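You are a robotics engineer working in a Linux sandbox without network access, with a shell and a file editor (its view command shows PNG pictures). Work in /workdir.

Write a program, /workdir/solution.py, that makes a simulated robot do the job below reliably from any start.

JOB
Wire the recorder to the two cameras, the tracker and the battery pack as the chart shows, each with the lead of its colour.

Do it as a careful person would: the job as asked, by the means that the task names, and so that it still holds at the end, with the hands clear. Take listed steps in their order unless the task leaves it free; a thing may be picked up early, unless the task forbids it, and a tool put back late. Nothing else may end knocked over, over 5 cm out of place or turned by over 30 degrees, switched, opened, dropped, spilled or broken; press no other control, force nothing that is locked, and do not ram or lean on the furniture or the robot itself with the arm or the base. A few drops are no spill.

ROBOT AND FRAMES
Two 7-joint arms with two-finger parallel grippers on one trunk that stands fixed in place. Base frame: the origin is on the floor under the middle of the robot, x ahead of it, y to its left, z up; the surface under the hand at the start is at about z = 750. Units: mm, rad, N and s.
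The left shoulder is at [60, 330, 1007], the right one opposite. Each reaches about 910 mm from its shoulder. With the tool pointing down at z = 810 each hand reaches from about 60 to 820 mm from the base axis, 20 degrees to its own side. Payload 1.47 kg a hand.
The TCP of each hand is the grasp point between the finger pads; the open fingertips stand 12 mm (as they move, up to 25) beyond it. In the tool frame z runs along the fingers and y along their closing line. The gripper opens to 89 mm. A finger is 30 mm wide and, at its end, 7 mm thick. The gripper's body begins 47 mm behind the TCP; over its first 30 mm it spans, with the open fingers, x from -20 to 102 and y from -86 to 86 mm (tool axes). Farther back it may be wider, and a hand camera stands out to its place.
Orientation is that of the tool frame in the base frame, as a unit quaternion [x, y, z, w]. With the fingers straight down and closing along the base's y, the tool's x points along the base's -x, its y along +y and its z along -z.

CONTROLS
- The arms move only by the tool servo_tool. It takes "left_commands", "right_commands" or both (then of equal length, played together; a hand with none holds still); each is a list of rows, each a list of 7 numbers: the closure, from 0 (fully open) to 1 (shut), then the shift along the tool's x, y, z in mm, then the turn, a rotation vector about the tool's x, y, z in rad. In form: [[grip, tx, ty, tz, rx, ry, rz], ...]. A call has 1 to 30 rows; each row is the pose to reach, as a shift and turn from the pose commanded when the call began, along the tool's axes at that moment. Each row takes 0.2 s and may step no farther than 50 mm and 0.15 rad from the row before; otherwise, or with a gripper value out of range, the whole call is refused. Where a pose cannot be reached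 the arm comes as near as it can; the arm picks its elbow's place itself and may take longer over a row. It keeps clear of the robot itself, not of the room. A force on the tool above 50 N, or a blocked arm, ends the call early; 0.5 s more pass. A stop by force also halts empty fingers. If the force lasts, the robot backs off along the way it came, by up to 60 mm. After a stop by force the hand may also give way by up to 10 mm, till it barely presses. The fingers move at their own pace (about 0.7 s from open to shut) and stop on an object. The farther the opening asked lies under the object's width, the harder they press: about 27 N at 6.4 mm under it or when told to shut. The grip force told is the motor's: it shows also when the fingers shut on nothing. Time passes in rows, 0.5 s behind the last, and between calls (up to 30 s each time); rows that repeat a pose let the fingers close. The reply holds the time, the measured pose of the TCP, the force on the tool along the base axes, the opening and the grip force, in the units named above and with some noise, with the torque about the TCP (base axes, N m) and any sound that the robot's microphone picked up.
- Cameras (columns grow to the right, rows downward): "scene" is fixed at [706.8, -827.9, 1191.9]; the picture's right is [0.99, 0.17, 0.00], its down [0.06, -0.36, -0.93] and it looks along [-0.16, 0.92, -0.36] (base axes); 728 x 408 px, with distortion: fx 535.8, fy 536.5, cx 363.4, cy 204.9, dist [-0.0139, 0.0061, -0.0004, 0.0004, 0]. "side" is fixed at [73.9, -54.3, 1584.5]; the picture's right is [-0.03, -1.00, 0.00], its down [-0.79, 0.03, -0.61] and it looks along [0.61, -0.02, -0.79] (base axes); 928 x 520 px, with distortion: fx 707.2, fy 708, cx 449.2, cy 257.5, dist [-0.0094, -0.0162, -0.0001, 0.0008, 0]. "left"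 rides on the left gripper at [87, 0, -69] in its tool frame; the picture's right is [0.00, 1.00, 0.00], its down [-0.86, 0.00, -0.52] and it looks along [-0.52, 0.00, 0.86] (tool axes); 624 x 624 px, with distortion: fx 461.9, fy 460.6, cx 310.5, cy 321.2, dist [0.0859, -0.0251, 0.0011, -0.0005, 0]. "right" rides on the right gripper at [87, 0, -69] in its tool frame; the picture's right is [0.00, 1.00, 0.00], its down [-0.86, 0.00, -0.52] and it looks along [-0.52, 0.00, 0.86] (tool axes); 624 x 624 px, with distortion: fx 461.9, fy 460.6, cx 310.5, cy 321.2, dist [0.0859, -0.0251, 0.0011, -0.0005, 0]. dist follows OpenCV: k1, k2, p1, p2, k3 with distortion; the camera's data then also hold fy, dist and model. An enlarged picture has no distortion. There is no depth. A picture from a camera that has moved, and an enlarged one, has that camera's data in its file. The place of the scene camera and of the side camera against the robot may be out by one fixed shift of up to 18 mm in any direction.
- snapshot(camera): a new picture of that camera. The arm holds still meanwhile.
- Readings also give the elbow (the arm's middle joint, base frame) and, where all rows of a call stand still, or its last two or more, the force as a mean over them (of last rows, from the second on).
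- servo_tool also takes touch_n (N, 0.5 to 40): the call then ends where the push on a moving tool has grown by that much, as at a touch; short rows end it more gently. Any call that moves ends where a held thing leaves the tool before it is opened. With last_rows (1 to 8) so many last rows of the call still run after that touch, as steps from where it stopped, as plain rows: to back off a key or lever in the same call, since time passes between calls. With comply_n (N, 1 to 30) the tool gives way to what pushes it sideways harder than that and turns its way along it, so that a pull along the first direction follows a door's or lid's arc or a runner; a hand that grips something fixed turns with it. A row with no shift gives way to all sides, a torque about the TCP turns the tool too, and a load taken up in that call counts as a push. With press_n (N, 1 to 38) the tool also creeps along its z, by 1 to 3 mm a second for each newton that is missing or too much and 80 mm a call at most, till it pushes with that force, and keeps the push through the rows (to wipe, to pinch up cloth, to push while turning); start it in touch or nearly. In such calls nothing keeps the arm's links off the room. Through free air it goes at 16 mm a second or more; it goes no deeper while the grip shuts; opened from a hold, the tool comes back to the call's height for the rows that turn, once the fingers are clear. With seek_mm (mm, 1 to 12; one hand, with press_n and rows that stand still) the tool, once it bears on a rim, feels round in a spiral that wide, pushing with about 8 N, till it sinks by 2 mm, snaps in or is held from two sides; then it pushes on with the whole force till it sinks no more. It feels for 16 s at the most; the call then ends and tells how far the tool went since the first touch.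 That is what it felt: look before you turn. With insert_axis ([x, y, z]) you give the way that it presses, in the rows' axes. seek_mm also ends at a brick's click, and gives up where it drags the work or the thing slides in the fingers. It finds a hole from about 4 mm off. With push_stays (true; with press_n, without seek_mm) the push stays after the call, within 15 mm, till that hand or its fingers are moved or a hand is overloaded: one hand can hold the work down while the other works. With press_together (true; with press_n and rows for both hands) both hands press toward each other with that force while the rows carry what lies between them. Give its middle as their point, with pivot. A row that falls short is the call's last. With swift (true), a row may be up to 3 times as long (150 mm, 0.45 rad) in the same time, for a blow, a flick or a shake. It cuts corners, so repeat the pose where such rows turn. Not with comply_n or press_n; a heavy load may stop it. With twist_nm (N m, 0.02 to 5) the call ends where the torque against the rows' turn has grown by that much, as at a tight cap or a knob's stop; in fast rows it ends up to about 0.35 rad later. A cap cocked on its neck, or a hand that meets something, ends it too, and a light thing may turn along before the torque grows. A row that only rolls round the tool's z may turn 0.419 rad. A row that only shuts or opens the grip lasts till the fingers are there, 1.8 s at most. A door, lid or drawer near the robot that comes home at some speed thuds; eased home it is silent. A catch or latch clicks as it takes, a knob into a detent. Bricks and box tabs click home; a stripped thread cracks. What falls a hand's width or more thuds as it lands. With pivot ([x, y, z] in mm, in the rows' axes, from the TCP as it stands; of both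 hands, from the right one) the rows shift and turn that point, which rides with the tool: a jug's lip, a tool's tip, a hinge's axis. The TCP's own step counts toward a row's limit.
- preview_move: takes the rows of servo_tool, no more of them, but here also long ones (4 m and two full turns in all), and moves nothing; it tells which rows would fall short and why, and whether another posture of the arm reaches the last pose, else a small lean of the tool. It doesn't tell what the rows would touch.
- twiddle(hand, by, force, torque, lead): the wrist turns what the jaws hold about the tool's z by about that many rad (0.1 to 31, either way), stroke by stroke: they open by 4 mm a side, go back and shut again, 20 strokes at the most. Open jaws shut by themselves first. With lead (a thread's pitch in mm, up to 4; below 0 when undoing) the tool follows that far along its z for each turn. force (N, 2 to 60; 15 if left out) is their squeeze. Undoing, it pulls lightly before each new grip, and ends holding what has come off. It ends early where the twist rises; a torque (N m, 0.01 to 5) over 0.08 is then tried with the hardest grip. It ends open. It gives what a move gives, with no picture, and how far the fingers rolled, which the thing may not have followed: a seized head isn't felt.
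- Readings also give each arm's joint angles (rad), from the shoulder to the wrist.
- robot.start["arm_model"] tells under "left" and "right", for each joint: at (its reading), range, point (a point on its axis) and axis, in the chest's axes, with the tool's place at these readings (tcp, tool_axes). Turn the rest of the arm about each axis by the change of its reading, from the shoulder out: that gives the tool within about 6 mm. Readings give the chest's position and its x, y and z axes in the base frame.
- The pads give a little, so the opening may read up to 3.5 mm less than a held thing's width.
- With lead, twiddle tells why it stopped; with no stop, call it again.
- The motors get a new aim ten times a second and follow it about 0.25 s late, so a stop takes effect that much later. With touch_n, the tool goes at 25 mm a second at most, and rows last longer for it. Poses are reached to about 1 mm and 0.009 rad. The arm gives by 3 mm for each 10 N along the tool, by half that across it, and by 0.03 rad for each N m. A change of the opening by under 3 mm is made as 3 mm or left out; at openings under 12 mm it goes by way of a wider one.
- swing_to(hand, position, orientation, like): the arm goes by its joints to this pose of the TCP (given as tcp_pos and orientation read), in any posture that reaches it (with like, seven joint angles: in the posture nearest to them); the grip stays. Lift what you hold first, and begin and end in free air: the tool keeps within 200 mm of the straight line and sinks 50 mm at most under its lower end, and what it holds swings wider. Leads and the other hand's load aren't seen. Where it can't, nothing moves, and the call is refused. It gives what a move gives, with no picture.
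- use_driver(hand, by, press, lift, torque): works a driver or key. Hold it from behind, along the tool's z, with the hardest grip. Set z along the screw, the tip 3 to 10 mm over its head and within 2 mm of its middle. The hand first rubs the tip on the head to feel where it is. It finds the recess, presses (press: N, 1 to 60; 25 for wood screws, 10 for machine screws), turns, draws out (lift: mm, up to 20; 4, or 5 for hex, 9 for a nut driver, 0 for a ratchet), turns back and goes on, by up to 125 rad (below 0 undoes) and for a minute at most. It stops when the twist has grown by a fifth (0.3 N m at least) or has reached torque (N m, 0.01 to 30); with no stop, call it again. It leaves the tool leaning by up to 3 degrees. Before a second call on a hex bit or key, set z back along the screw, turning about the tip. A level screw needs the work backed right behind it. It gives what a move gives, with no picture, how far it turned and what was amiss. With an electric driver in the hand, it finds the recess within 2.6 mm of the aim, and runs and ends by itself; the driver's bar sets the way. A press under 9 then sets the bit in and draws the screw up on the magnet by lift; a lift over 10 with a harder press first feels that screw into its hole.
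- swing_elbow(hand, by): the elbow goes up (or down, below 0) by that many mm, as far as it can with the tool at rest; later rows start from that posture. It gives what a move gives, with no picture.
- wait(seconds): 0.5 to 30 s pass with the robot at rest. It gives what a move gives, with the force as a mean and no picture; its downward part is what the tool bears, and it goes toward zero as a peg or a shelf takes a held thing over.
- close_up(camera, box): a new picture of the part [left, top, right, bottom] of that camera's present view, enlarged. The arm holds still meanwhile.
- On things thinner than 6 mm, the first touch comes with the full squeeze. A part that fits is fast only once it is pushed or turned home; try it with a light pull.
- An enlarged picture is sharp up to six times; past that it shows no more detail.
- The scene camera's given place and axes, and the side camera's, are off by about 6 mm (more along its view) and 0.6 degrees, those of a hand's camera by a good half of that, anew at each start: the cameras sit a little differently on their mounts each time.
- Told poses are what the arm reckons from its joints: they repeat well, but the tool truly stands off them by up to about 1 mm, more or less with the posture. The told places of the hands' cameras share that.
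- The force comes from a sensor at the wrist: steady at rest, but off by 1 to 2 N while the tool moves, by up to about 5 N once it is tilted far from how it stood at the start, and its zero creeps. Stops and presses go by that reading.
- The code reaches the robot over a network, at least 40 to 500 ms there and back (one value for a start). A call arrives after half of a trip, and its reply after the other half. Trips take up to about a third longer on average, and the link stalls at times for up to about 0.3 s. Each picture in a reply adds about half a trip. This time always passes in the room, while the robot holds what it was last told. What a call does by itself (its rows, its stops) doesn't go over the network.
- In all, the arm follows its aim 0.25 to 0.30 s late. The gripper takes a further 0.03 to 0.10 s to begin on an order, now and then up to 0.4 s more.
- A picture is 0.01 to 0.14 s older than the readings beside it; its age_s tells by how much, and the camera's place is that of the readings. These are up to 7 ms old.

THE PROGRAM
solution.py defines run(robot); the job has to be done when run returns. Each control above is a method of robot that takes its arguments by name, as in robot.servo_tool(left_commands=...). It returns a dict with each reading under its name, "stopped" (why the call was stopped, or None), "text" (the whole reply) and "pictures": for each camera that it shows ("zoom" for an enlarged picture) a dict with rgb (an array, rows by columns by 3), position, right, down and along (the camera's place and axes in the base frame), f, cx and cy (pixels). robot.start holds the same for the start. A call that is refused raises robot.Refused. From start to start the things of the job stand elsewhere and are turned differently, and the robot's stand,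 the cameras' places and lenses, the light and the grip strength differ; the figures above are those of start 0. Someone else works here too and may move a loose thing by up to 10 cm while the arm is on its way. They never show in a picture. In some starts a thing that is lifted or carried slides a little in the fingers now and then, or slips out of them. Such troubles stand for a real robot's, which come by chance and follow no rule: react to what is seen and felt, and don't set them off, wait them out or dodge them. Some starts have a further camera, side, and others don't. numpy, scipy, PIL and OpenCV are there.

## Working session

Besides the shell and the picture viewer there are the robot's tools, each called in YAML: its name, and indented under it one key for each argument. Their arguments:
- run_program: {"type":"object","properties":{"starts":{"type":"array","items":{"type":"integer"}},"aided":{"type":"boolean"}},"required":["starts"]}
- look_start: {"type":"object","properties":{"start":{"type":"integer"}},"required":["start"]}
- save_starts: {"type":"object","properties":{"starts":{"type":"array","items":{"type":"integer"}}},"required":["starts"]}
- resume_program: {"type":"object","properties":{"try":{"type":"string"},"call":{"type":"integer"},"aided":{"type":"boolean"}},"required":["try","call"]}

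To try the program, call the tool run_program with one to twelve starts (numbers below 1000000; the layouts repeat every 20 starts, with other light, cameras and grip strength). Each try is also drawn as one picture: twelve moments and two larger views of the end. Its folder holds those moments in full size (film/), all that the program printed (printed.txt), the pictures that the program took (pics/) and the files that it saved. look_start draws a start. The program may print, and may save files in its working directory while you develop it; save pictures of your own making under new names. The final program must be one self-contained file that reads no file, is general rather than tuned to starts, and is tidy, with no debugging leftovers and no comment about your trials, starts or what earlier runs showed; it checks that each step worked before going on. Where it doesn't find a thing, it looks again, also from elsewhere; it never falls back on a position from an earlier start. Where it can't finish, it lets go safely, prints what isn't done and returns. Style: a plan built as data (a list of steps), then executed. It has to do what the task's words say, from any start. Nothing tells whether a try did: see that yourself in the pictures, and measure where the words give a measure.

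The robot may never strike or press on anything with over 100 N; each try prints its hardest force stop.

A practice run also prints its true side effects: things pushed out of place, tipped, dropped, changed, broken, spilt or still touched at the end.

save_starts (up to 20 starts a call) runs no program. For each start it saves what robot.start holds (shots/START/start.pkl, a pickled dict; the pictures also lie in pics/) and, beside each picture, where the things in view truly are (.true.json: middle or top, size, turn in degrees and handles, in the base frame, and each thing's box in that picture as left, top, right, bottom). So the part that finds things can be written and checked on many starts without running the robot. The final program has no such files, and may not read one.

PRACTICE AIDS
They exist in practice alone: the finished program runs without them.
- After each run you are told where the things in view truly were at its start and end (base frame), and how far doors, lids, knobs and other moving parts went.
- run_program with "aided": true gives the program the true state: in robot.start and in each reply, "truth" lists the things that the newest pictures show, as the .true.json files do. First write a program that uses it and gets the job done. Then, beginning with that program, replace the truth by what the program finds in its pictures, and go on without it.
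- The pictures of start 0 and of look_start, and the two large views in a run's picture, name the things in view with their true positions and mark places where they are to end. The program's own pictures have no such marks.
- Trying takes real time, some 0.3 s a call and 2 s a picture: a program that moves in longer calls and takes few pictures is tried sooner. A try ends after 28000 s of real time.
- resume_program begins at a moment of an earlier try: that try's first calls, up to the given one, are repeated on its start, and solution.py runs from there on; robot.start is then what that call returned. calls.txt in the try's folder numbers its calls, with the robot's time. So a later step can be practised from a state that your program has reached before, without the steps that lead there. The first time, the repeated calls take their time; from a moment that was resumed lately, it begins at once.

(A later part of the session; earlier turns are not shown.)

View /workdir/v/side0.png

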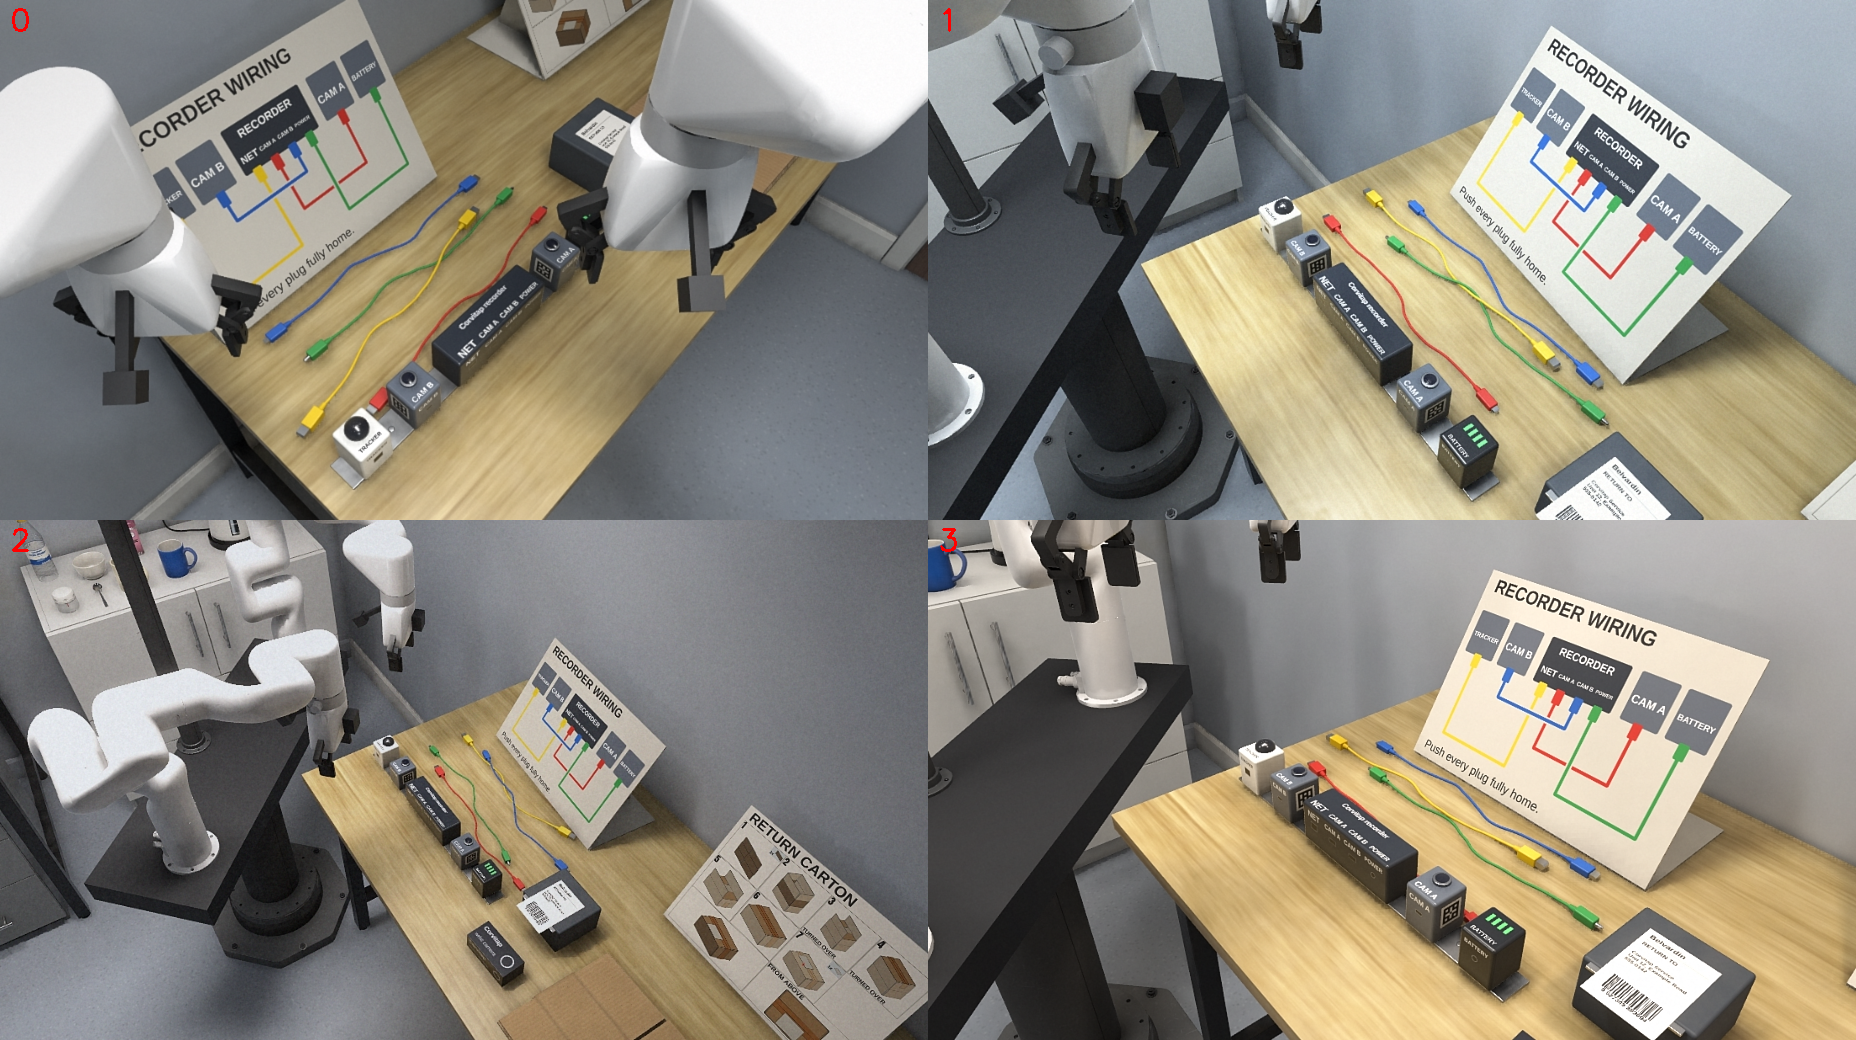

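View /workdir/v/side1.png

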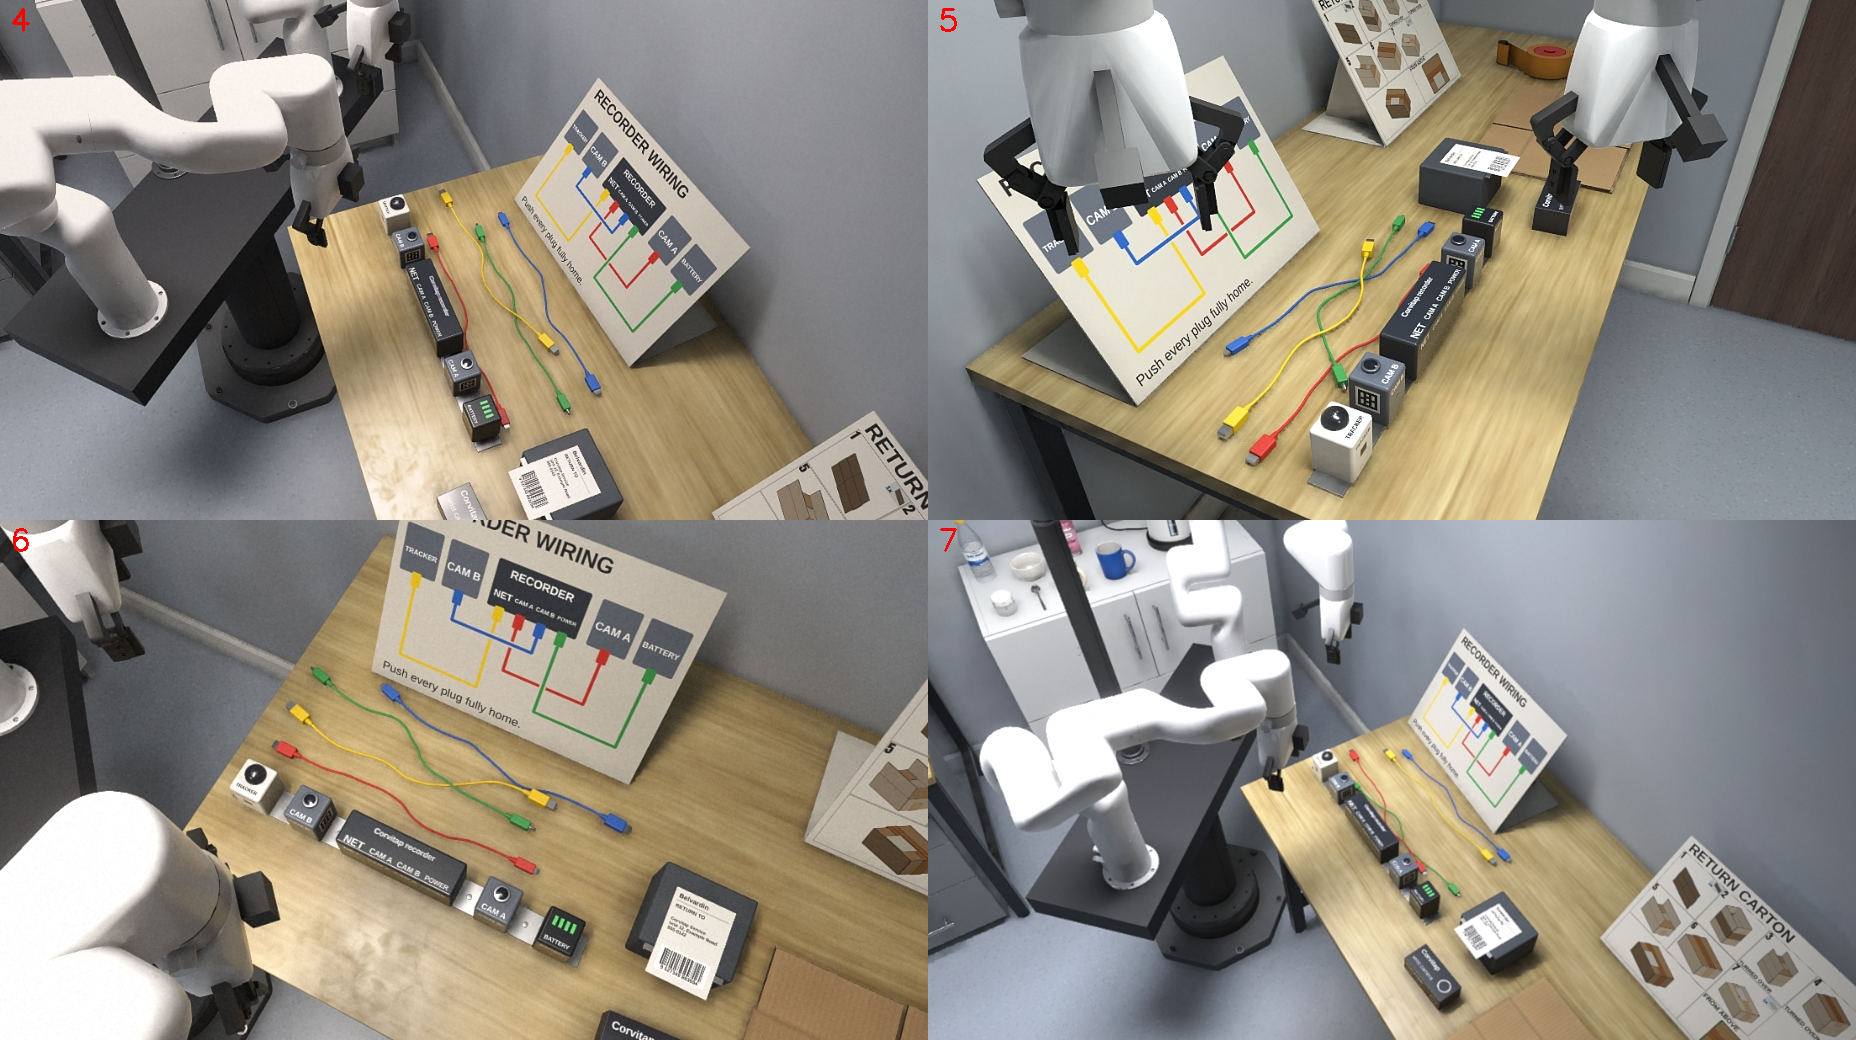

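View /workdir/v/side2.png

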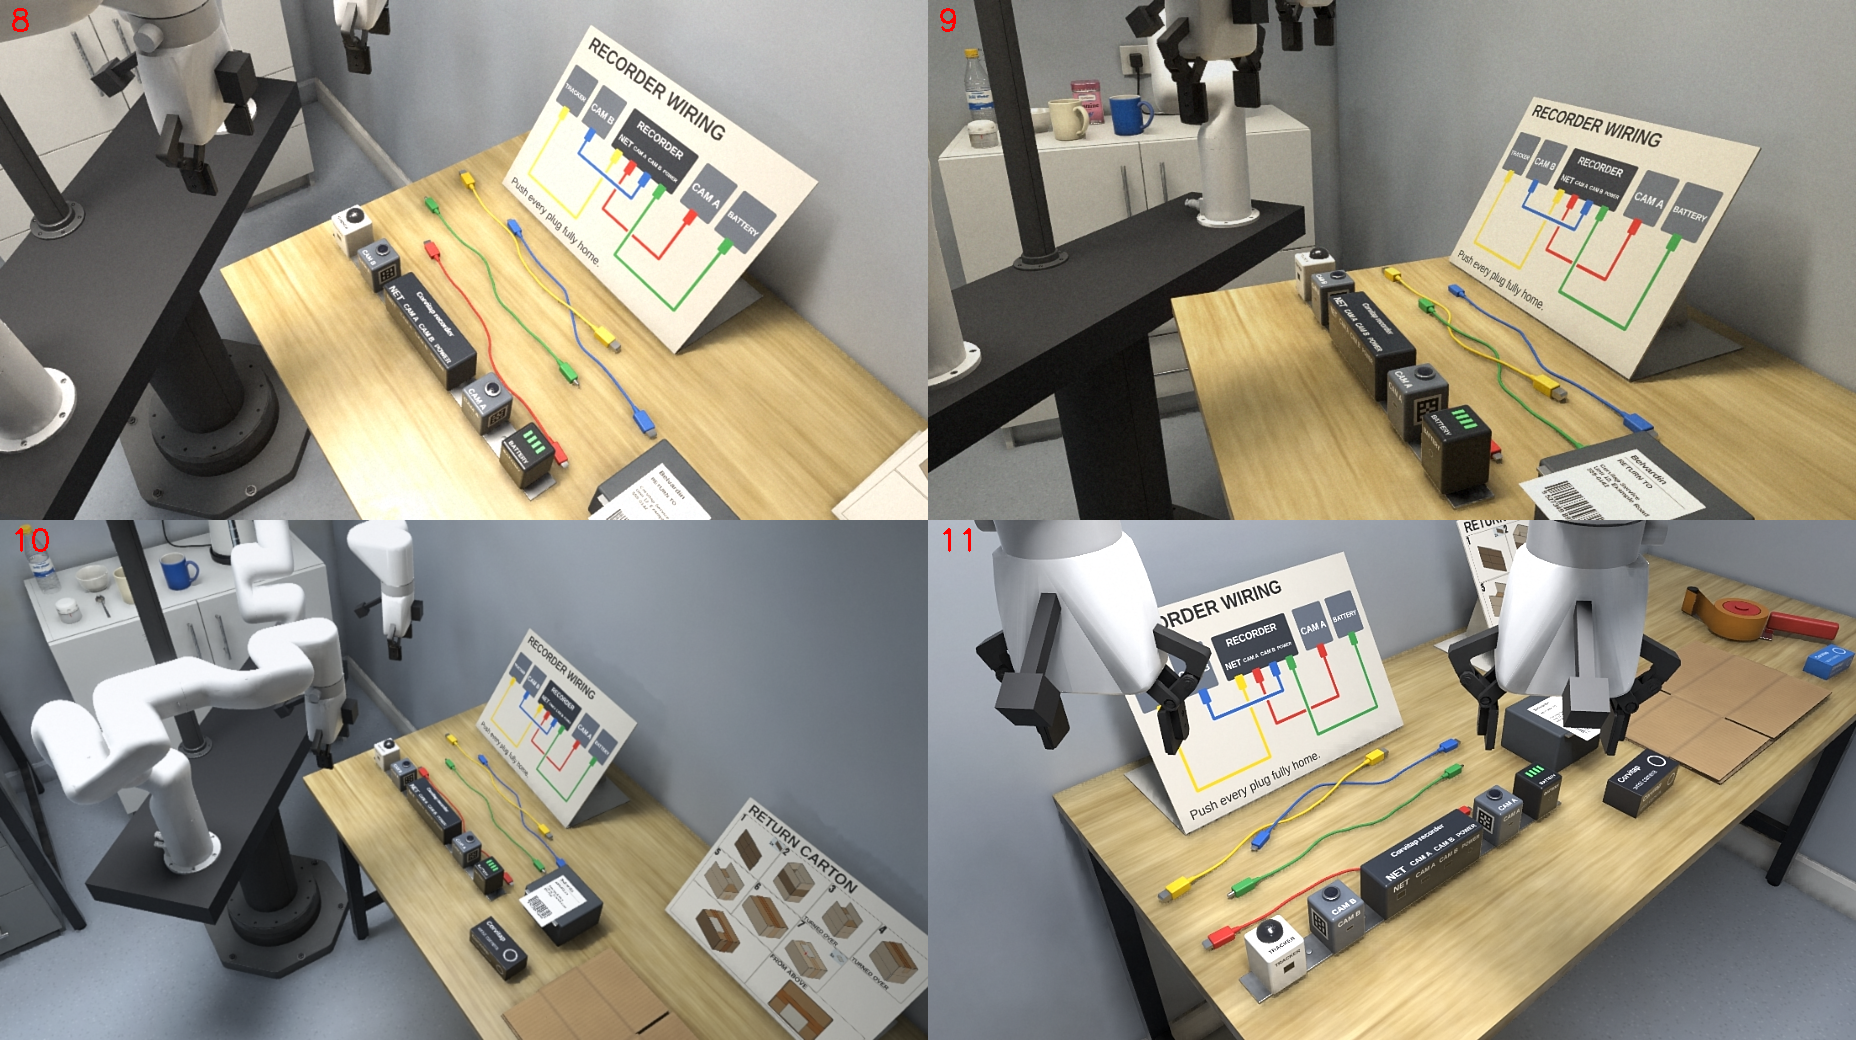

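View /workdir/v/side3.png

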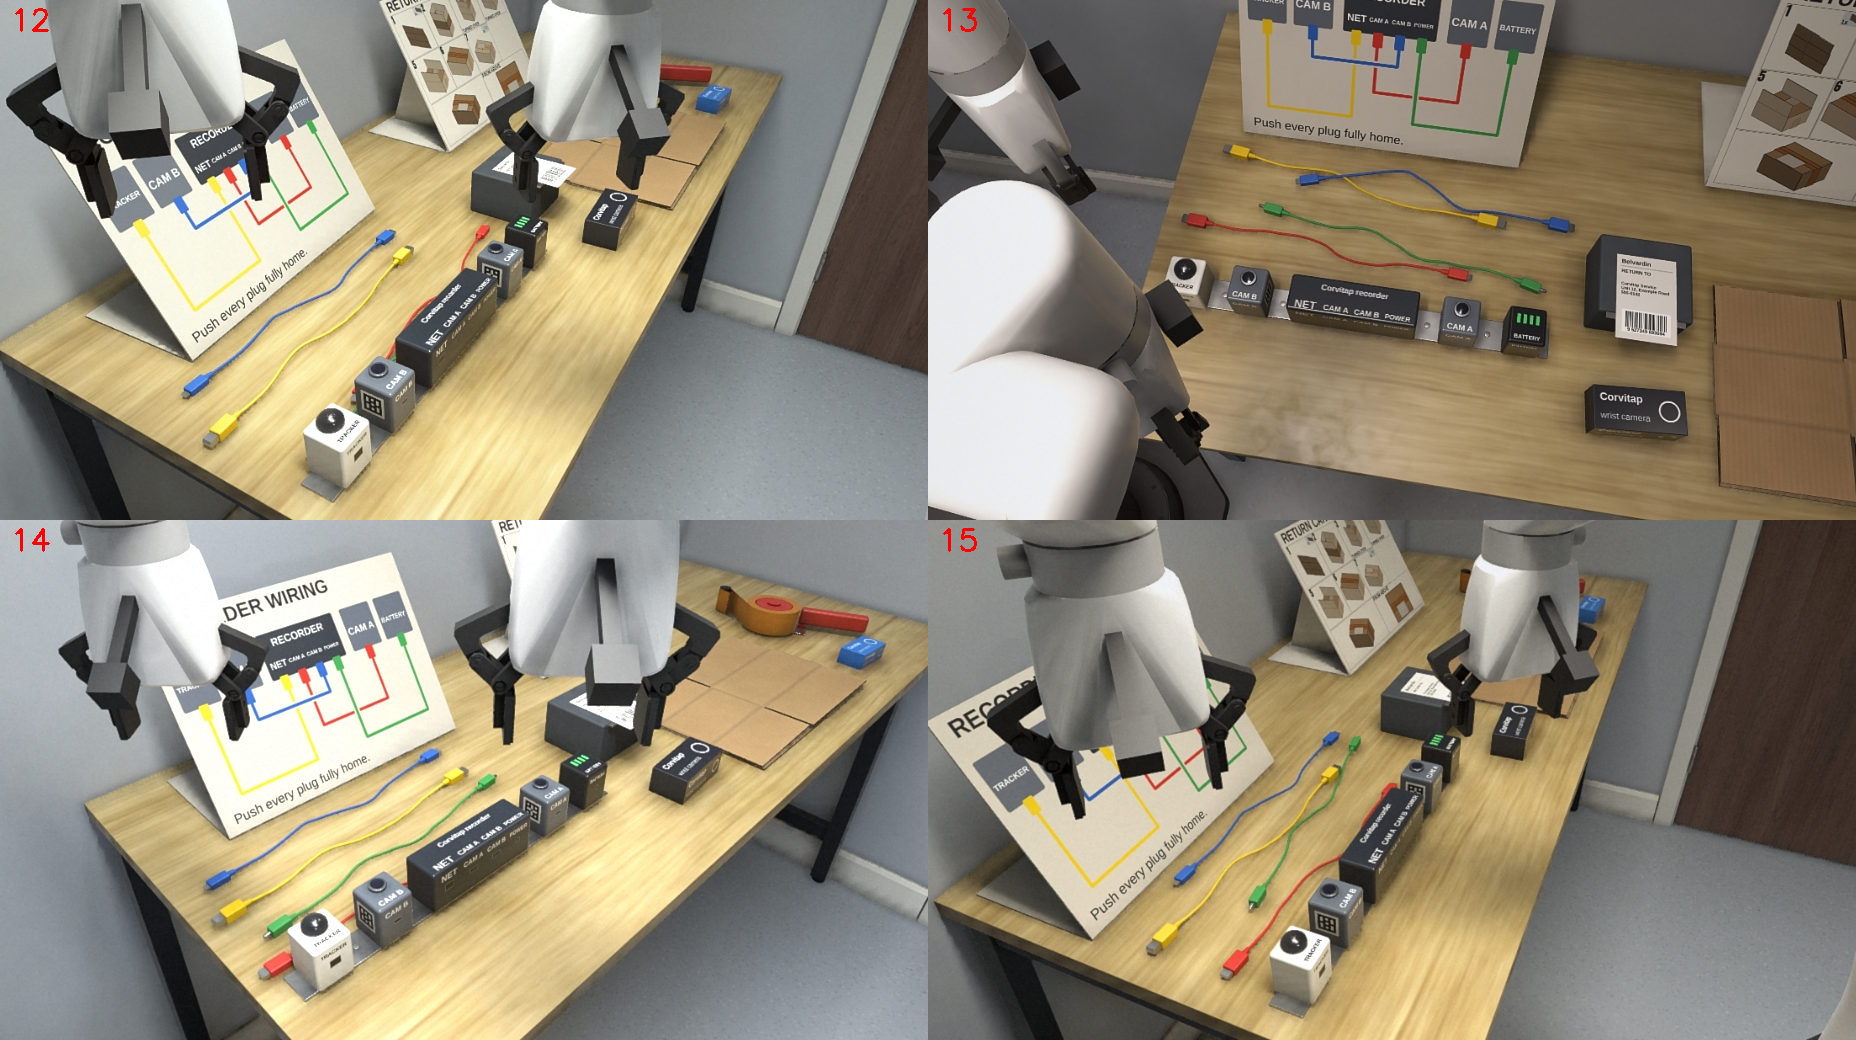

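View /workdir/v/side4.png

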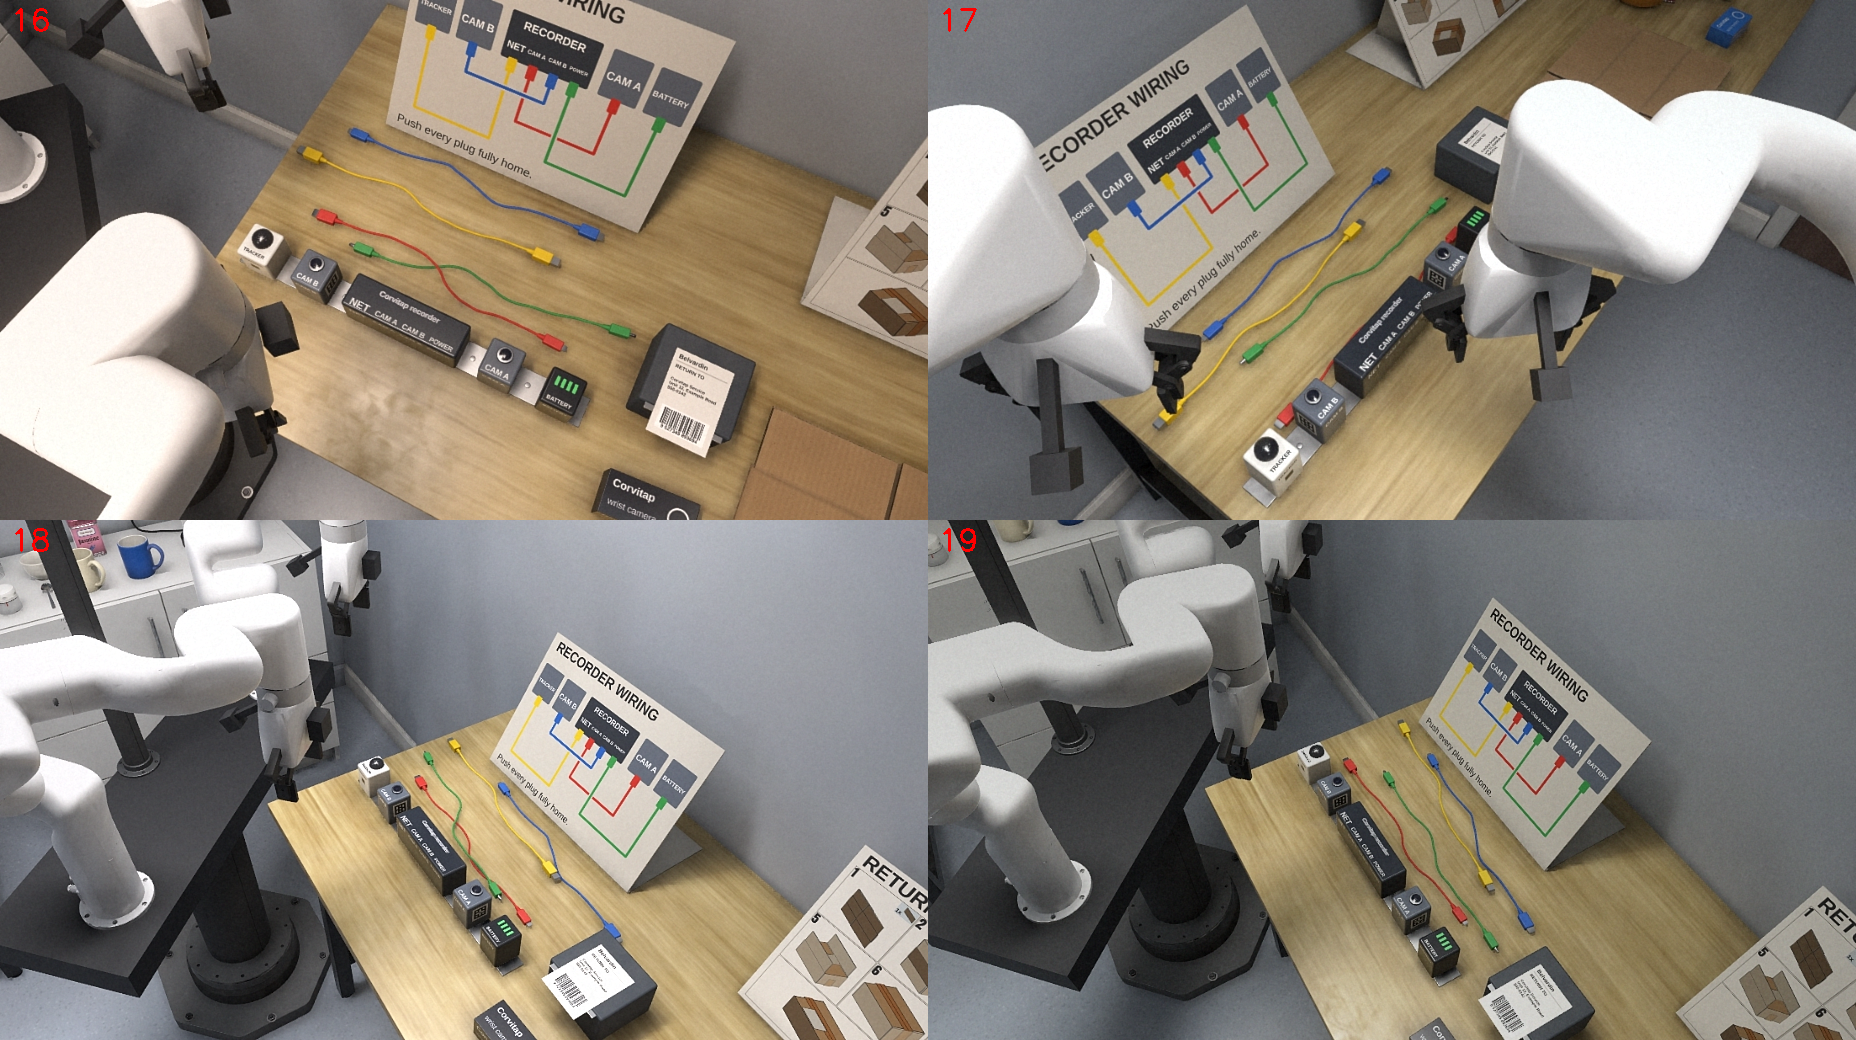

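```bash
cd /workdir; python3 -c "
import json,glob
for i in range(20):
    th={}
    for f in glob.glob(f'shots/{i}/pics/*.true.json'):
        for t in json.load(open(f))['things']:
            th[(t['name'],tuple(t['centre']))]=t
    print(i, ' | '.join(f\"{k[0][0]}{'' if 'plug' in k[0] else 'chart'}{int(t['size'][2])} {int(k[1][0])},{int(k[1][1])},{int(k[1][2])} {int(t['yaw'])}\" for k,t in sorted(th.items()) if 'lead' not in k[0]))
"
```

```text
0 b44 594,168,755 44 | b47 857,-106,755 -136 | g48 563,111,756 44 | g48 829,-161,756 -132 | r47 488,25,755 52 | r44 787,-209,755 -128 | wchart265 792,158,883 -44 | y51 462,110,757 57 | y51 783,-101,757 -126
1 b44 609,150,755 45 | b47 878,-119,755 -135 | g48 591,61,756 54 | g48 884,-176,756 -128 | r47 484,87,755 45 | r44 751,-183,755 -135 | y51 537,158,757 46 | y51 821,-100,757 -137
2 b44 660,113,755 31 | b47 887,-185,755 -131 | g48 525,99,756 48 | g48 763,-190,756 -151 | r47 557,31,755 40 | r44 803,-253,755 -135 | y51 601,158,757 42 | y51 884,-90,757 -116
3 b44 586,165,755 46 | b47 859,-100,755 -134 | g48 582,82,756 44 | g48 850,-190,756 -136 | r47 489,90,755 38 | r44 722,-210,755 -142 | y51 509,171,757 48 | y51 794,-88,757 -132
4 b44 609,140,755 45 | b47 879,-127,755 -135 | g48 578,91,756 40 | g48 846,-182,756 -134 | r47 504,31,755 43 | r44 763,-246,755 -137 | y51 482,142,757 49 | y51 782,-87,757 -117
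5 b44 636,114,755 28 | b47 808,-216,755 -140 | g48 537,9,756 90 | g48 839,-182,756 -130 | r47 462,119,755 39 | r44 703,-175,755 -141 | wchart265 785,160,883 -46 | y51 508,141,757 42 | y51 784,-111,758 -118
6 b44 637,143,755 26 | b47 874,-153,755 -139 | g48 544,204,756 29 | g48 749,-111,756 -137 | r47 465,100,755 45 | r44 732,-170,755 -135 | y51 497,152,757 29 | y51 786,-87,757 -138
7 b44 604,156,755 48 | b47 886,-98,755 -132 | g48 500,20,756 56 | g48 791,-219,756 -130 | r47 471,117,755 39 | r44 708,-177,755 -140 | wchart265 789,178,883 -49 | y51 561,140,757 49 | y51 851,-112,757 -131
8 b44 668,129,755 35 | b47 883,-185,755 -145 | g48 522,151,756 42 | g48 779,-131,756 -138 | r47 544,52,755 37 | r44 775,-250,755 -143 | y51 570,225,757 35 | y51 827,-62,757 -130
9 b44 610,132,755 47 | b47 889,-126,755 -133 | g48 586,61,757 46 | g48 852,-204,756 -136 | r47 473,36,755 47 | r44 753,-221,755 -133 | y51 497,150,757 53 | y51 787,-89,757 -122
10 b44 652,107,755 39 | b47 887,-189,755 -141 | g48 573,72,756 44 | g48 837,-203,756 -136 | r47 515,28,755 43 | r44 773,-251,755 -137 | wchart265 817,143,883 -49 | y51 557,164,757 46 | y51 836,-99,757 -137
11 b44 634,107,755 69 | b47 882,-153,755 -137 | g48 541,111,756 45 | g48 811,-159,756 -135 | r47 460,118,755 41 | r44 710,-168,755 -139 | y51 532,194,757 51 | y51 839,-36,757 -131
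12 b44 575,190,755 44 | b47 839,-83,755 -136 | g48 446,60,756 45 | g48 716,-210,756 -135 | r47 520,1,758 52 | r44 818,-236,755 -128 | y51 496,161,757 48 | y51 780,-99,757 -132
13 b44 645,93,755 62 | b47 892,-180,755 -141 | g48 574,83,756 36 | g48 797,-227,756 -150 | r47 475,132,755 41 | r44 726,-153,755 -140 | y51 584,193,757 37 | y51 814,-116,757 -142
14 b44 553,197,755 49 | b47 839,-53,755 -131 | g48 475,103,756 50 | g48 768,-142,756 -130 | r47 420,93,755 45 | r44 687,-178,755 -135 | y51 496,165,757 48 | y51 781,-94,757 -132
15 b44 642,136,755 42 | b47 895,-147,755 -138 | g48 565,58,756 52 | g48 864,-180,756 -128 | r47 471,105,755 41 | r44 719,-183,755 -139 | y51 539,176,757 41 | y51 791,-113,757 -139
16 b44 598,202,755 46 | b47 870,-63,755 -134 | g48 550,14,756 49 | g48 852,-216,756 -127 | r47 513,82,755 51 | r44 758,-200,755 -137 | y51 518,190,757 46 | y51 793,-79,757 -134
17 b44 634,122,755 44 | b47 900,-150,755 -136 | g48 588,68,756 38 | g48 823,-233,756 -142 | r47 492,23,755 45 | r44 760,-245,755 -135 | y51 511,177,757 46 | y51 787,-92,757 -134
18 b44 672,101,755 39 | b47 911,-194,755 -141 | g48 499,152,756 36 | g48 704,-156,757 -142 | r47 504,76,755 39 | r44 762,-198,755 -138 | y51 543,206,757 40 | y51 792,-88,757 -140
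19 b44 634,136,755 37 | b47 863,-166,755 -143 | g48 561,67,756 41 | g48 813,-219,756 -139 | r47 478,78,755 46 | r44 753,-185,755 -134 | y51 557,204,757 36 | y51 784,-107,757 -144
```

```bash
cd /workdir; mkdir -p dev; cat > dev/geo.py <<'EOF'
import numpy as np, cv2, pickle, json, glob
from PIL import Image
def unit(v): v=np.asarray(v,float); return v/np.linalg.norm(v)
class Cam:
    def __init__(s,p):
        s.rgb=p.get('rgb'); s.pos=np.array(p['position'],float)
        R=np.array([p['right'],p['down'],p['along']],float).T
        U,_,Vt=np.linalg.svd(R); s.R=U@Vt
        s.K=np.array([[p['f'],0,p['cx']],[0,p.get('fy',p['f']),p['cy']],[0,0,1.]])
        s.dist=np.array(p.get('dist',np.zeros(5)) if p.get('dist') is not None else np.zeros(5),float)
    def project(s,P):
        P=np.asarray(P,float); c=(P-s.pos)@s.R
        x=c[...,0]/c[...,2]; y=c[...,1]/c[...,2]; r2=x*x+y*y
        k1,k2,p1,p2,k3=s.dist; g=1+r2*(k1+r2*(k2+r2*k3))
        xd=x*g+2*p1*x*y+p2*(r2+2*x*x); yd=y*g+p1*(r2+2*y*y)+2*p2*x*y
        return np.stack([s.K[0,0]*xd+s.K[0,2],s.K[1,1]*yd+s.K[1,2]],-1)
    def rays(s,px):
        px=np.asarray(px,float); n=cv2.undistortPoints(px.reshape(-1,1,2),s.K,s.dist).reshape(-1,2)
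        return (np.c_[n,np.ones(len(n))]@s.R.T).reshape(px.shape[:-1]+(3,))
    def on_z(s,px,z):
        d=s.rays(px); return s.pos+d*((z-s.pos[2])/d[...,2])[...,None]
def load(path):
    p=json.load(open(path[:-4]+'.json')); p['rgb']=np.array(Image.open(path).convert('RGB')); return Cam(p)
def start(i): return pickle.load(open(f'/workdir/shots/{i}/start.pkl','rb'))
def tri(cams,pxs):
    A=np.zeros((3,3)); b=np.zeros(3)
    for c,p in zip(cams,pxs):
        d=unit(c.rays(np.array(p,float))); M=np.eye(3)-np.outer(d,d); A+=M; b+=M@c.pos
    return np.linalg.solve(A,b)
EOF
cd dev; python3 -c "
from geo import *
s=start(0); C={k:Cam(v) for k,v in s['pictures'].items()}
print('tracker dome',tri([C['side'],C['left'],C['scene']],[(357,429),(72,207),(288,210)]))
print('camB lens',tri([C['side'],C['right']],[(408,379),(600,234)]))
print('camA lens',tri([C['side'],C['right']],[(552,244),(334,425)]))
print('batt',tri([C['scene'],C['right']],[(463,329),(277,466)]))
"
```

```text
tracker dome [417.86683943  44.86489281 825.84932052]
camB lens [482.78801597 -18.27329491 821.80066216]
camA lens [ 662.51450466 -211.86416822  843.02075643]
batt [ 733.38058551 -268.39956102  821.65402488]
```

```bash
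cd /workdir; cat > solution.py <<'EOF'
import numpy as np, time, pickle
from scipy.spatial.transform import Rotation as Rot

def frame(heading, pitch=0.0):
    return Rot.from_euler('ZY', [heading, -pitch], degrees=True).as_matrix() @ np.diag([-1., 1, -1])

class H:
    def __init__(s, robot): s.r = robot; s.last = robot.start; s.grip = dict(left=0., right=0.)
    def pose(s, h): return np.array(s.last[h+'_tcp_pos']), Rot.from_quat(s.last[h+'_orientation']).as_matrix()
    def move(s, h, p, R, grip=None, **kw):
        if grip is not None: s.grip[h] = grip
        p0, R0 = s.pose(h)
        d = R0.T @ (np.array(p)-p0); w = Rot.from_matrix(R0.T @ R).as_rotvec()
        n = max(1, int(np.ceil(max(np.linalg.norm(d)/45, np.linalg.norm(w)/0.14))))
        rows = [[s.grip[h], *(d*k/n), *(w*k/n)] for k in range(1, n+1)]
        t=time.time()
        s.last = s.r.servo_tool(**{h+'_commands': [[float(x) for x in r] for r in rows]}, **kw)
        print('move', h, np.round(p), 'took', round(time.time()-t,2), list(s.last['pictures']))
        print(s.last['text'])

def run(robot):
    h = H(robot)
    u = np.array([.71,-.70,0]); v = np.array([.70,.71,0]); z=np.array([0,0,1.])
    c = np.array([575,-112,750.])
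    h.move('right', [400,-450,1050], frame(0))
    h.move('left', c-200*u-90*v+160*z, frame(45))
    print(robot.snapshot(camera='left')['text'])
    h.move('left', c-200*u-90*v+70*z, frame(45, 15))
    robot.snapshot(camera='left')
    r=robot.close_up(camera='left', box=[156,156,468,468]); print(r['text']); print({k:(x if k!='rgb' else x.shape) for k,x in r['pictures']['zoom'].items()})
    h.move('left', c-140*u-90*v+70*z, frame(45, 15))
    robot.snapshot(camera='left')
    h.move('left', c-40*u-90*v+70*z, frame(45, 15))
    robot.snapshot(camera='left')
    h.move('left', c+40*u-90*v+70*z, frame(45, 15))
    robot.snapshot(camera='left')
    h.move('left', c+40*u-90*v+170*z, frame(45, 0))
    h.move('left', c-160*u+90*v+170*z, frame(135, 0))
    robot.snapshot(camera='left')
    h.move('left', c-160*u+90*v+100*z, frame(135, 0))
    robot.snapshot(camera='left')
    h.move('left', c-160*u+90*v+250*z, frame(135, 0))
    h.move('right', c+150*u-90*v+170*z, frame(30, 0))
    h.move('right', c+150*u-90*v+70*z, frame(45, 15))
    robot.snapshot(camera='right')
    h.move('right', c+230*u-90*v+70*z, frame(45, 15))
    robot.snapshot(camera='right')
    h.move('right', c+150*u-90*v+200*z, frame(0, 15))
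    h.move('right', c+130*u+90*v+150*z, frame(-45, 15))
    robot.snapshot(camera='right')
EOF
```

```text
(no output)
```

run_program:
  starts: [0]
  aided: true

```text
start 0: the program ran to its end; ended at 29 s after 26 calls; force stops 0; side effects: none; picture: runs/002_start0/film.png
truly, at the start (base frame, mm): yellow lead middle [623.0, 4.0, 753.0]; yellow plug middle [783.0, -101.0, 757.0], turned -126.0 degrees; yellow plug middle [462.0, 110.0, 757.0], turned 57.0 degrees; red lead middle [638.0, -93.0, 752.0]; red plug middle [488.0, 25.0, 755.0], turned 52.0 degrees; red plug middle [787.0, -209.0, 755.0], turned -128.0 degrees; blue lead middle [725.0, 32.0, 752.0]; blue plug middle [857.0, -106.0, 755.0], turned -136.0 degrees; blue plug middle [594.0, 168.0, 755.0], turned 44.0 degrees; green lead middle [695.0, -26.0, 752.0]; green plug middle [563.0, 111.0, 756.0], turned 44.0 degrees; green plug middle [829.0, -161.0, 756.0], turned -132.0 degrees; wiring chart middle [792.0, 158.0, 883.0], turned -44.0 degrees
truly, at the end (base frame, mm): yellow lead middle [623.0, 4.0, 753.0]; yellow plug middle [783.0, -101.0, 757.0], turned -126.0 degrees; yellow plug middle [462.0, 110.0, 757.0], turned 57.0 degrees; red lead middle [638.0, -93.0, 752.0]; red plug middle [488.0, 25.0, 755.0], turned 52.0 degrees; red plug middle [787.0, -209.0, 755.0], turned -128.0 degrees; blue lead middle [725.0, 32.0, 752.0]; blue plug middle [857.0, -106.0, 755.0], turned -136.0 degrees; blue plug middle [594.0, 168.0, 755.0], turned 44.0 degrees; green lead middle [695.0, -26.0, 752.0]; green plug middle [563.0, 111.0, 756.0], turned 44.0 degrees; green plug middle [829.0, -161.0, 756.0], turned -132.0 degrees; shipping label middle [877.0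, -340.0, 825.0], turned -45.0 degrees; label feeder middle [895.0, -321.0, 787.0], turned -45.0 degrees; wiring chart middle [792.0, 158.0, 883.0], turned -44.0 degrees; camera box middle [785.0, -439.0, 771.0], turned -41.0 degrees
truly, parts that move: return carton left bottom flap turns from 90 (shut) to 0 (open) degrees: 0 at the start, 0 to 0 on the way, 0 at the end
: [-0.06, -0.01, 0.0]
left_gripper_width: 88.8
left_finger_force: 0.1
left_joint angles: [1.058, 0.237, -0.602, 1.696, 0.136, 1.253, -0.361]
left_elbow: [140.1, 248.1, 1281.9]
right_tcp_pos: [619.4, -280.8, 837.3]
right_orientation: [-0.36, 0.927, 0.041, 0.1]
right_contact_force: [0.0, 0.0, 0.0]
right_moment: [0.0, -0.01, 0.0]
right_gripper_width: 88.8
right_finger_force: 0.0
right_joint angles: [2.059, -1.627, -1.398, 1.904, -1.58, 1.536, -3.065]
right_elbow: [243.0, -564.1, 999.8]
right hand out of reach, approached as far as the arm can: row 1 (row 1: joint 7 at its end (1 is at the shoulder); short by 40.0 mm and 0.035 rad)
right joints allow a turn about the tool's z of: [6.109, 0.0]
chest position: [-0.1, 0.1, 1006.9]
chest axes: [[1.0, 0.0, 0.0], [0.0, 1.0, 0.0], [0.0, 0.0, 1.0]]
move right [ 618. -281.  950.] took 2.26 []
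time_s: 26.4
left_tcp_pos: [523.6, 64.0, 999.8]
left_orientation: [0.923, -0.384, -0.001, -0.002]
left_contact_force: [-0.3, 0.0, 0.1]
left_moment: [-0.01, -0.05, 0.01]
left_gripper_width: 88.8
left_finger_force: 0.1
left_joint angles: [1.058, 0.237, -0.602, 1.696, 0.136, 1.253, -0.361]
left_elbow: [140.1, 248.1, 1281.9]
right_tcp_pos: [618.0, -281.5, 950.9]
right_orientation: [0.005, 0.992, -0.001, 0.13]
right_contact_force: [0.8, -0.5, -0.1]
right_moment: [0.05, 0.1, 0.03]
right_gripper_width: 88.8
right_finger_force: 0.0
right_joint angles: [2.107, -1.415, -1.239, 1.888, -1.52, 1.67, -2.255]
right_elbow: [248.9, -551.0, 1069.0]
right joints allow a turn about the tool's z of: [5.236, -0.698]
chest position: [-0.1, -0.1, 1006.9]
chest axes: [[1.0, 0.0, 0.0], [0.0, 1.0, 0.0002], [0.0, -0.0002, 1.0]]
move right [ 730. -139.  900.] took 3.5 []
time_s: 28.9
left_tcp_pos: [523.3, 63.6, 999.9]
left_orientation: [0.923, -0.384, -0.001, -0.002]
left_contact_force: [-0.1, 0.2, 0.5]
left_moment: [-0.04, -0.03, 0.0]
left_gripper_width: 88.8
left_finger_force: 0.0
left_joint angles: [1.058, 0.237, -0.6, 1.696, 0.134, 1.253, -0.361]
left_elbow: [140.1, 248.1, 1281.9]
right_tcp_pos: [729.7, -139.7, 899.4]
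right_orientation: [0.376, 0.917, -0.051, 0.121]
right_contact_force: [0.1, 0.4, 0.1]
right_moment: [-0.05, 0.02, 0.0]
right_gripper_width: 88.8
right_finger_force: 0.0
right_joint angles: [2.897, -1.337, -1.541, 1.065, -1.646, 1.717, -1.566]
right_elbow: [349.0, -348.1, 1076.1]
right joints allow a turn about the tool's z of: [4.538, -1.396]
chest position: [-0.1, 0.1, 1006.9]
chest axes: [[1.0, 0.0, 0.0], [0.0, 1.0, 0.0], [0.0, 0.0, 1.0]]
```

```bash
cd /workdir; ls runs/002_start0 runs/002_start0/pics; grep -v -E "^(chest|left_mom|right_mom|left_fing|right_fing|left_grip|right_grip)" runs/002_start0/printed.txt | head -90; cat runs/002_start0/calls.txt | cut -c1-150; cat > dev/mont.py <<'EOF'
import sys,numpy as np,cv2
from PIL import Image
def mont(files,out,cols=3,size=None):
    ims=[]
    for f in files:
        im=np.array(Image.open(f).convert('RGB')) if isinstance(f,str) else f.copy()
        if size: im=cv2.resize(im,(size,int(size*im.shape[0]/im.shape[1])),interpolation=cv2.INTER_AREA if size<im.shape[1] else cv2.INTER_CUBIC)
        if isinstance(f,str): cv2.putText(im,f.split('/')[-1][:-4],(5,18),0,0.55,(255,0,255),2)
        ims.append(im)
    h=max(i.shape[0] for i in ims); w=max(i.shape[1] for i in ims)
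    rows=-(-len(ims)//cols); M=np.zeros((rows*h,cols*w,3),np.uint8)
    for k,im in enumerate(ims):
        M[k//cols*h:k//cols*h+im.shape[0],k%cols*w:k%cols*w+im.shape[1]]=im
    Image.fromarray(M).save(out)
if __name__=='__main__':
    mont(sys.argv[4:],sys.argv[1],int(sys.argv[2]),int(sys.argv[3]) or None)
EOF
python3 dev/mont.py v/a.png 3 0 $(ls runs/002_start0/pics/*.png | grep -v 000_ | head -6);  python3 dev/mont.py v/b.png 3 0 $(ls runs/002_start0/pics/*.png | grep -v 000_ | tail -n +7)
```

```text
runs/002_start0:
calls.txt
film
film.png
pics
printed.txt
solution.py

runs/002_start0/pics:
000_left.json
000_left.png
000_right.json
000_right.png
000_scene.json
000_scene.png
000_side.json
000_side.png
004_left.json
004_left.png
006_left.json
006_left.png
007_zoom.json
007_zoom.png
009_left.json
009_left.png
011_left.json
011_left.png
014_left.json
014_left.png
018_left.json
018_left.png
020_left.json
020_left.png
025_right.json
025_right.png
027_right.json
027_right.png
031_right.json
031_right.png
move right [ 400 -450 1050] took 3.34 []
time_s: 2.6
left_tcp_pos: [424.1, 185.3, 1019.3]
left_orientation: [-0.001, 1.0, 0.0, 0.0]
left_contact_force: [-0.1, 0.0, 0.2]
left_joint angles: [1.14, -0.377, -0.658, 2.18, -0.237, 1.272, -2.552]
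left_elbow: [59.9, 405.8, 1294.9]
right_tcp_pos: [400.4, -449.9, 1050.0]
right_orientation: [0.001, 1.0, -0.001, 0.001]
right_contact_force: [-0.1, 0.1, 0.1]
right_joint angles: [1.148, -1.002, -0.927, 2.129, -0.75, 1.714, -2.745]
right_elbow: [3.9, -556.9, 1190.9]
right joints allow a turn about the tool's z of: [6.283, -0.873]
move left [370. -36. 910.] took 2.84 []
time_s: 5.2
left_tcp_pos: [370.3, -35.2, 910.9]
left_orientation: [-0.383, 0.924, -0.001, -0.002]
left_contact_force: [-0.7, 0.0, 0.5]
left_joint angles: [1.236, 0.099, -0.382, 2.1, 0.052, 0.949, -1.531]
left_elbow: [103.9, 262.9, 1294.0]
right_tcp_pos: [400.4, -449.2, 1050.0]
right_orientation: [0.001, 1.0, -0.001, 0.001]
right_contact_force: [0.4, 0.3, -0.2]
right_joint angles: [1.15, -1.002, -0.927, 2.129, -0.75, 1.714, -2.745]
right_elbow: [3.9, -557.0, 1192.0]
left joints allow a turn about the tool's z of: [1.571, -4.538]
taken
move left [370. -36. 820.] took 2.73 []
time_s: 7.4
left_tcp_pos: [370.3, -36.5, 819.3]
left_orientation: [-0.38, 0.916, 0.051, 0.12]
left_contact_force: [-0.3, -0.2, 0.1]
left_joint angles: [1.367, 0.311, -0.421, 2.147, -0.19, 0.768, -1.253]
left_elbow: [107.9, 202.0, 1271.0]
right_tcp_pos: [400.4, -449.2, 1050.0]
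right_orientation: [0.001, 1.0, -0.001, 0.001]
right_contact_force: [0.1, 0.5, 0.0]
right_joint angles: [1.148, -1.002, -0.927, 2.129, -0.75, 1.714, -2.745]
right_elbow: [3.9, -557.0, 1192.0]
left joints allow a turn about the tool's z of: [1.92, -5.061]
2.01 times; it has an f, cx and cy of its own
{'position': array([ 299.2, -108.8,  862.6]), 'right': array([-0.7087,  0.7056,  0.0023]), 'down': array([0.4905, 0.4904, 0.7203]), 'along': array([ 0.507 ,  0.5117, -0.6937]), 'f': 929.8, 'cx': 308.9, 'cy': 330.3, 'age_s': 0.046, 'rgb': (624, 624, 3)}
move left [413. -78. 820.] took 1.01 []
time_s: 8.7
left_tcp_pos: [412.0, -78.2, 819.3]
left_orientation: [-0.379, 0.916, 0.051, 0.124]
left_contact_force: [0.0, 0.0, 0.1]
left_joint angles: [1.295, 0.476, -0.382, 1.904, -0.126, 0.84, -1.323]
left_elbow: [127.2, 165.0, 1245.0]
right_tcp_pos: [400.3, -449.2, 1050.0]
right_orientation: [0.001, 1.0, -0.001, 0.001]
right_contact_force: [0.2, 0.2, -0.1]
right_joint angles: [1.148, -1.0, -0.927, 2.129, -0.75, 1.714, -2.745]
right_elbow: [3.9, -557.0, 1192.0]
left joints allow a turn about the tool's z of: [1.92, -5.061]
move left [ 484. -148.  820.] took 1.97 []
time_s: 10.2
left_tcp_pos: [483.1, -147.1, 820.8]
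left_orientation: [-0.379, 0.916, 0.051, 0.12]
left_contact_force: [0.0, -0.1, 0.5]
left_joint angles: [1.175, 0.787, -0.349, 1.388, -0.017, 1.035, -1.429]
left_elbow: [170.0, 113.0, 1179.0]
right_tcp_pos: [400.4, -449.3, 1050.0]
right_orientation: [0.001, 1.0, -0.001, 0.001]
right_contact_force: [0.2, 0.2, 0.2]
right_joint angles: [1.148, -1.002, -0.927, 2.129, -0.75, 1.714, -2.745]
right_elbow: [3.9, -557.0, 1192.0]
left joints allow a turn about the tool's z of: [1.92, -4.887]
move left [ 540. -204.  820.] took 2.29 []
time_s: 11.9
left_tcp_pos: [539.1, -202.8, 818.9]
left_orientation: [-0.379, 0.916, 0.049, 0.12]
left_contact_force: [-0.5, -0.3, -0.4]
left_joint angles: [0.972, 1.346, -0.288, 0.349, 0.023, 1.485, -1.457]
left_elbow: [239.9, 93.0, 1023.0]
right_tcp_pos: [400.5, -449.3, 1049.9]
right_orientation: [0.001, 1.0, -0.001, 0.001]
right_contact_force: [0.0, 0.3, 0.0]
right_joint angles: [1.148, -1.002, -0.927, 2.129, -0.75, 1.714, -2.745]
right_elbow: [3.9, -557.0, 1192.0]
left joints allow a turn about the tool's z of: [0.0, 0.0]
move left [ 540. -204.  920.] took 1.29 []
time_s: 12.9
left_tcp_pos: [539.7, -203.5, 830.6]
left_orientation: [-0.38, 0.918, 0.042, 0.107]
left_contact_force: [0.2, 0.4, 0.1]
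left_joint angles: [0.969, 1.297, -0.272, 0.403, 0.033, 1.471, -1.471]
left_elbow: [238.8, 94.0, 1037.1]
left hand out of reach, approached as far as the arm can: row 1 (row 1: the arm is stretched; short by 23.0 mm and 0.052 rad)
right_tcp_pos: [400.3, -449.3, 1050.0]
1 2.6 s servo_tool
2 5.2 s servo_tool
3 5.3 s snapshot
4 7.4 s servo_tool
5 7.5 s snapshot
6 7.6 s close_up
7 8.7 s servo_tool
8 8.8 s snapshot
9 10.2 s servo_tool
10 10.3 s snapshot
11 11.9 s servo_tool
12 12.0 s snapshot
13 12.9 s servo_tool
14 15.9 s servo_tool
15 16.0 s snapshot
16 17.1 s servo_tool
17 17.2 s snapshot
18 18.6 s servo_tool
19 21.4 s servo_tool
20 23.4 s servo_tool
21 23.5 s snapshot
22 24.4 s servo_tool
23 24.5 s snapshot
24 26.4 s servo_tool
25 28.9 s servo_tool
26 29.0 s snapshot
```

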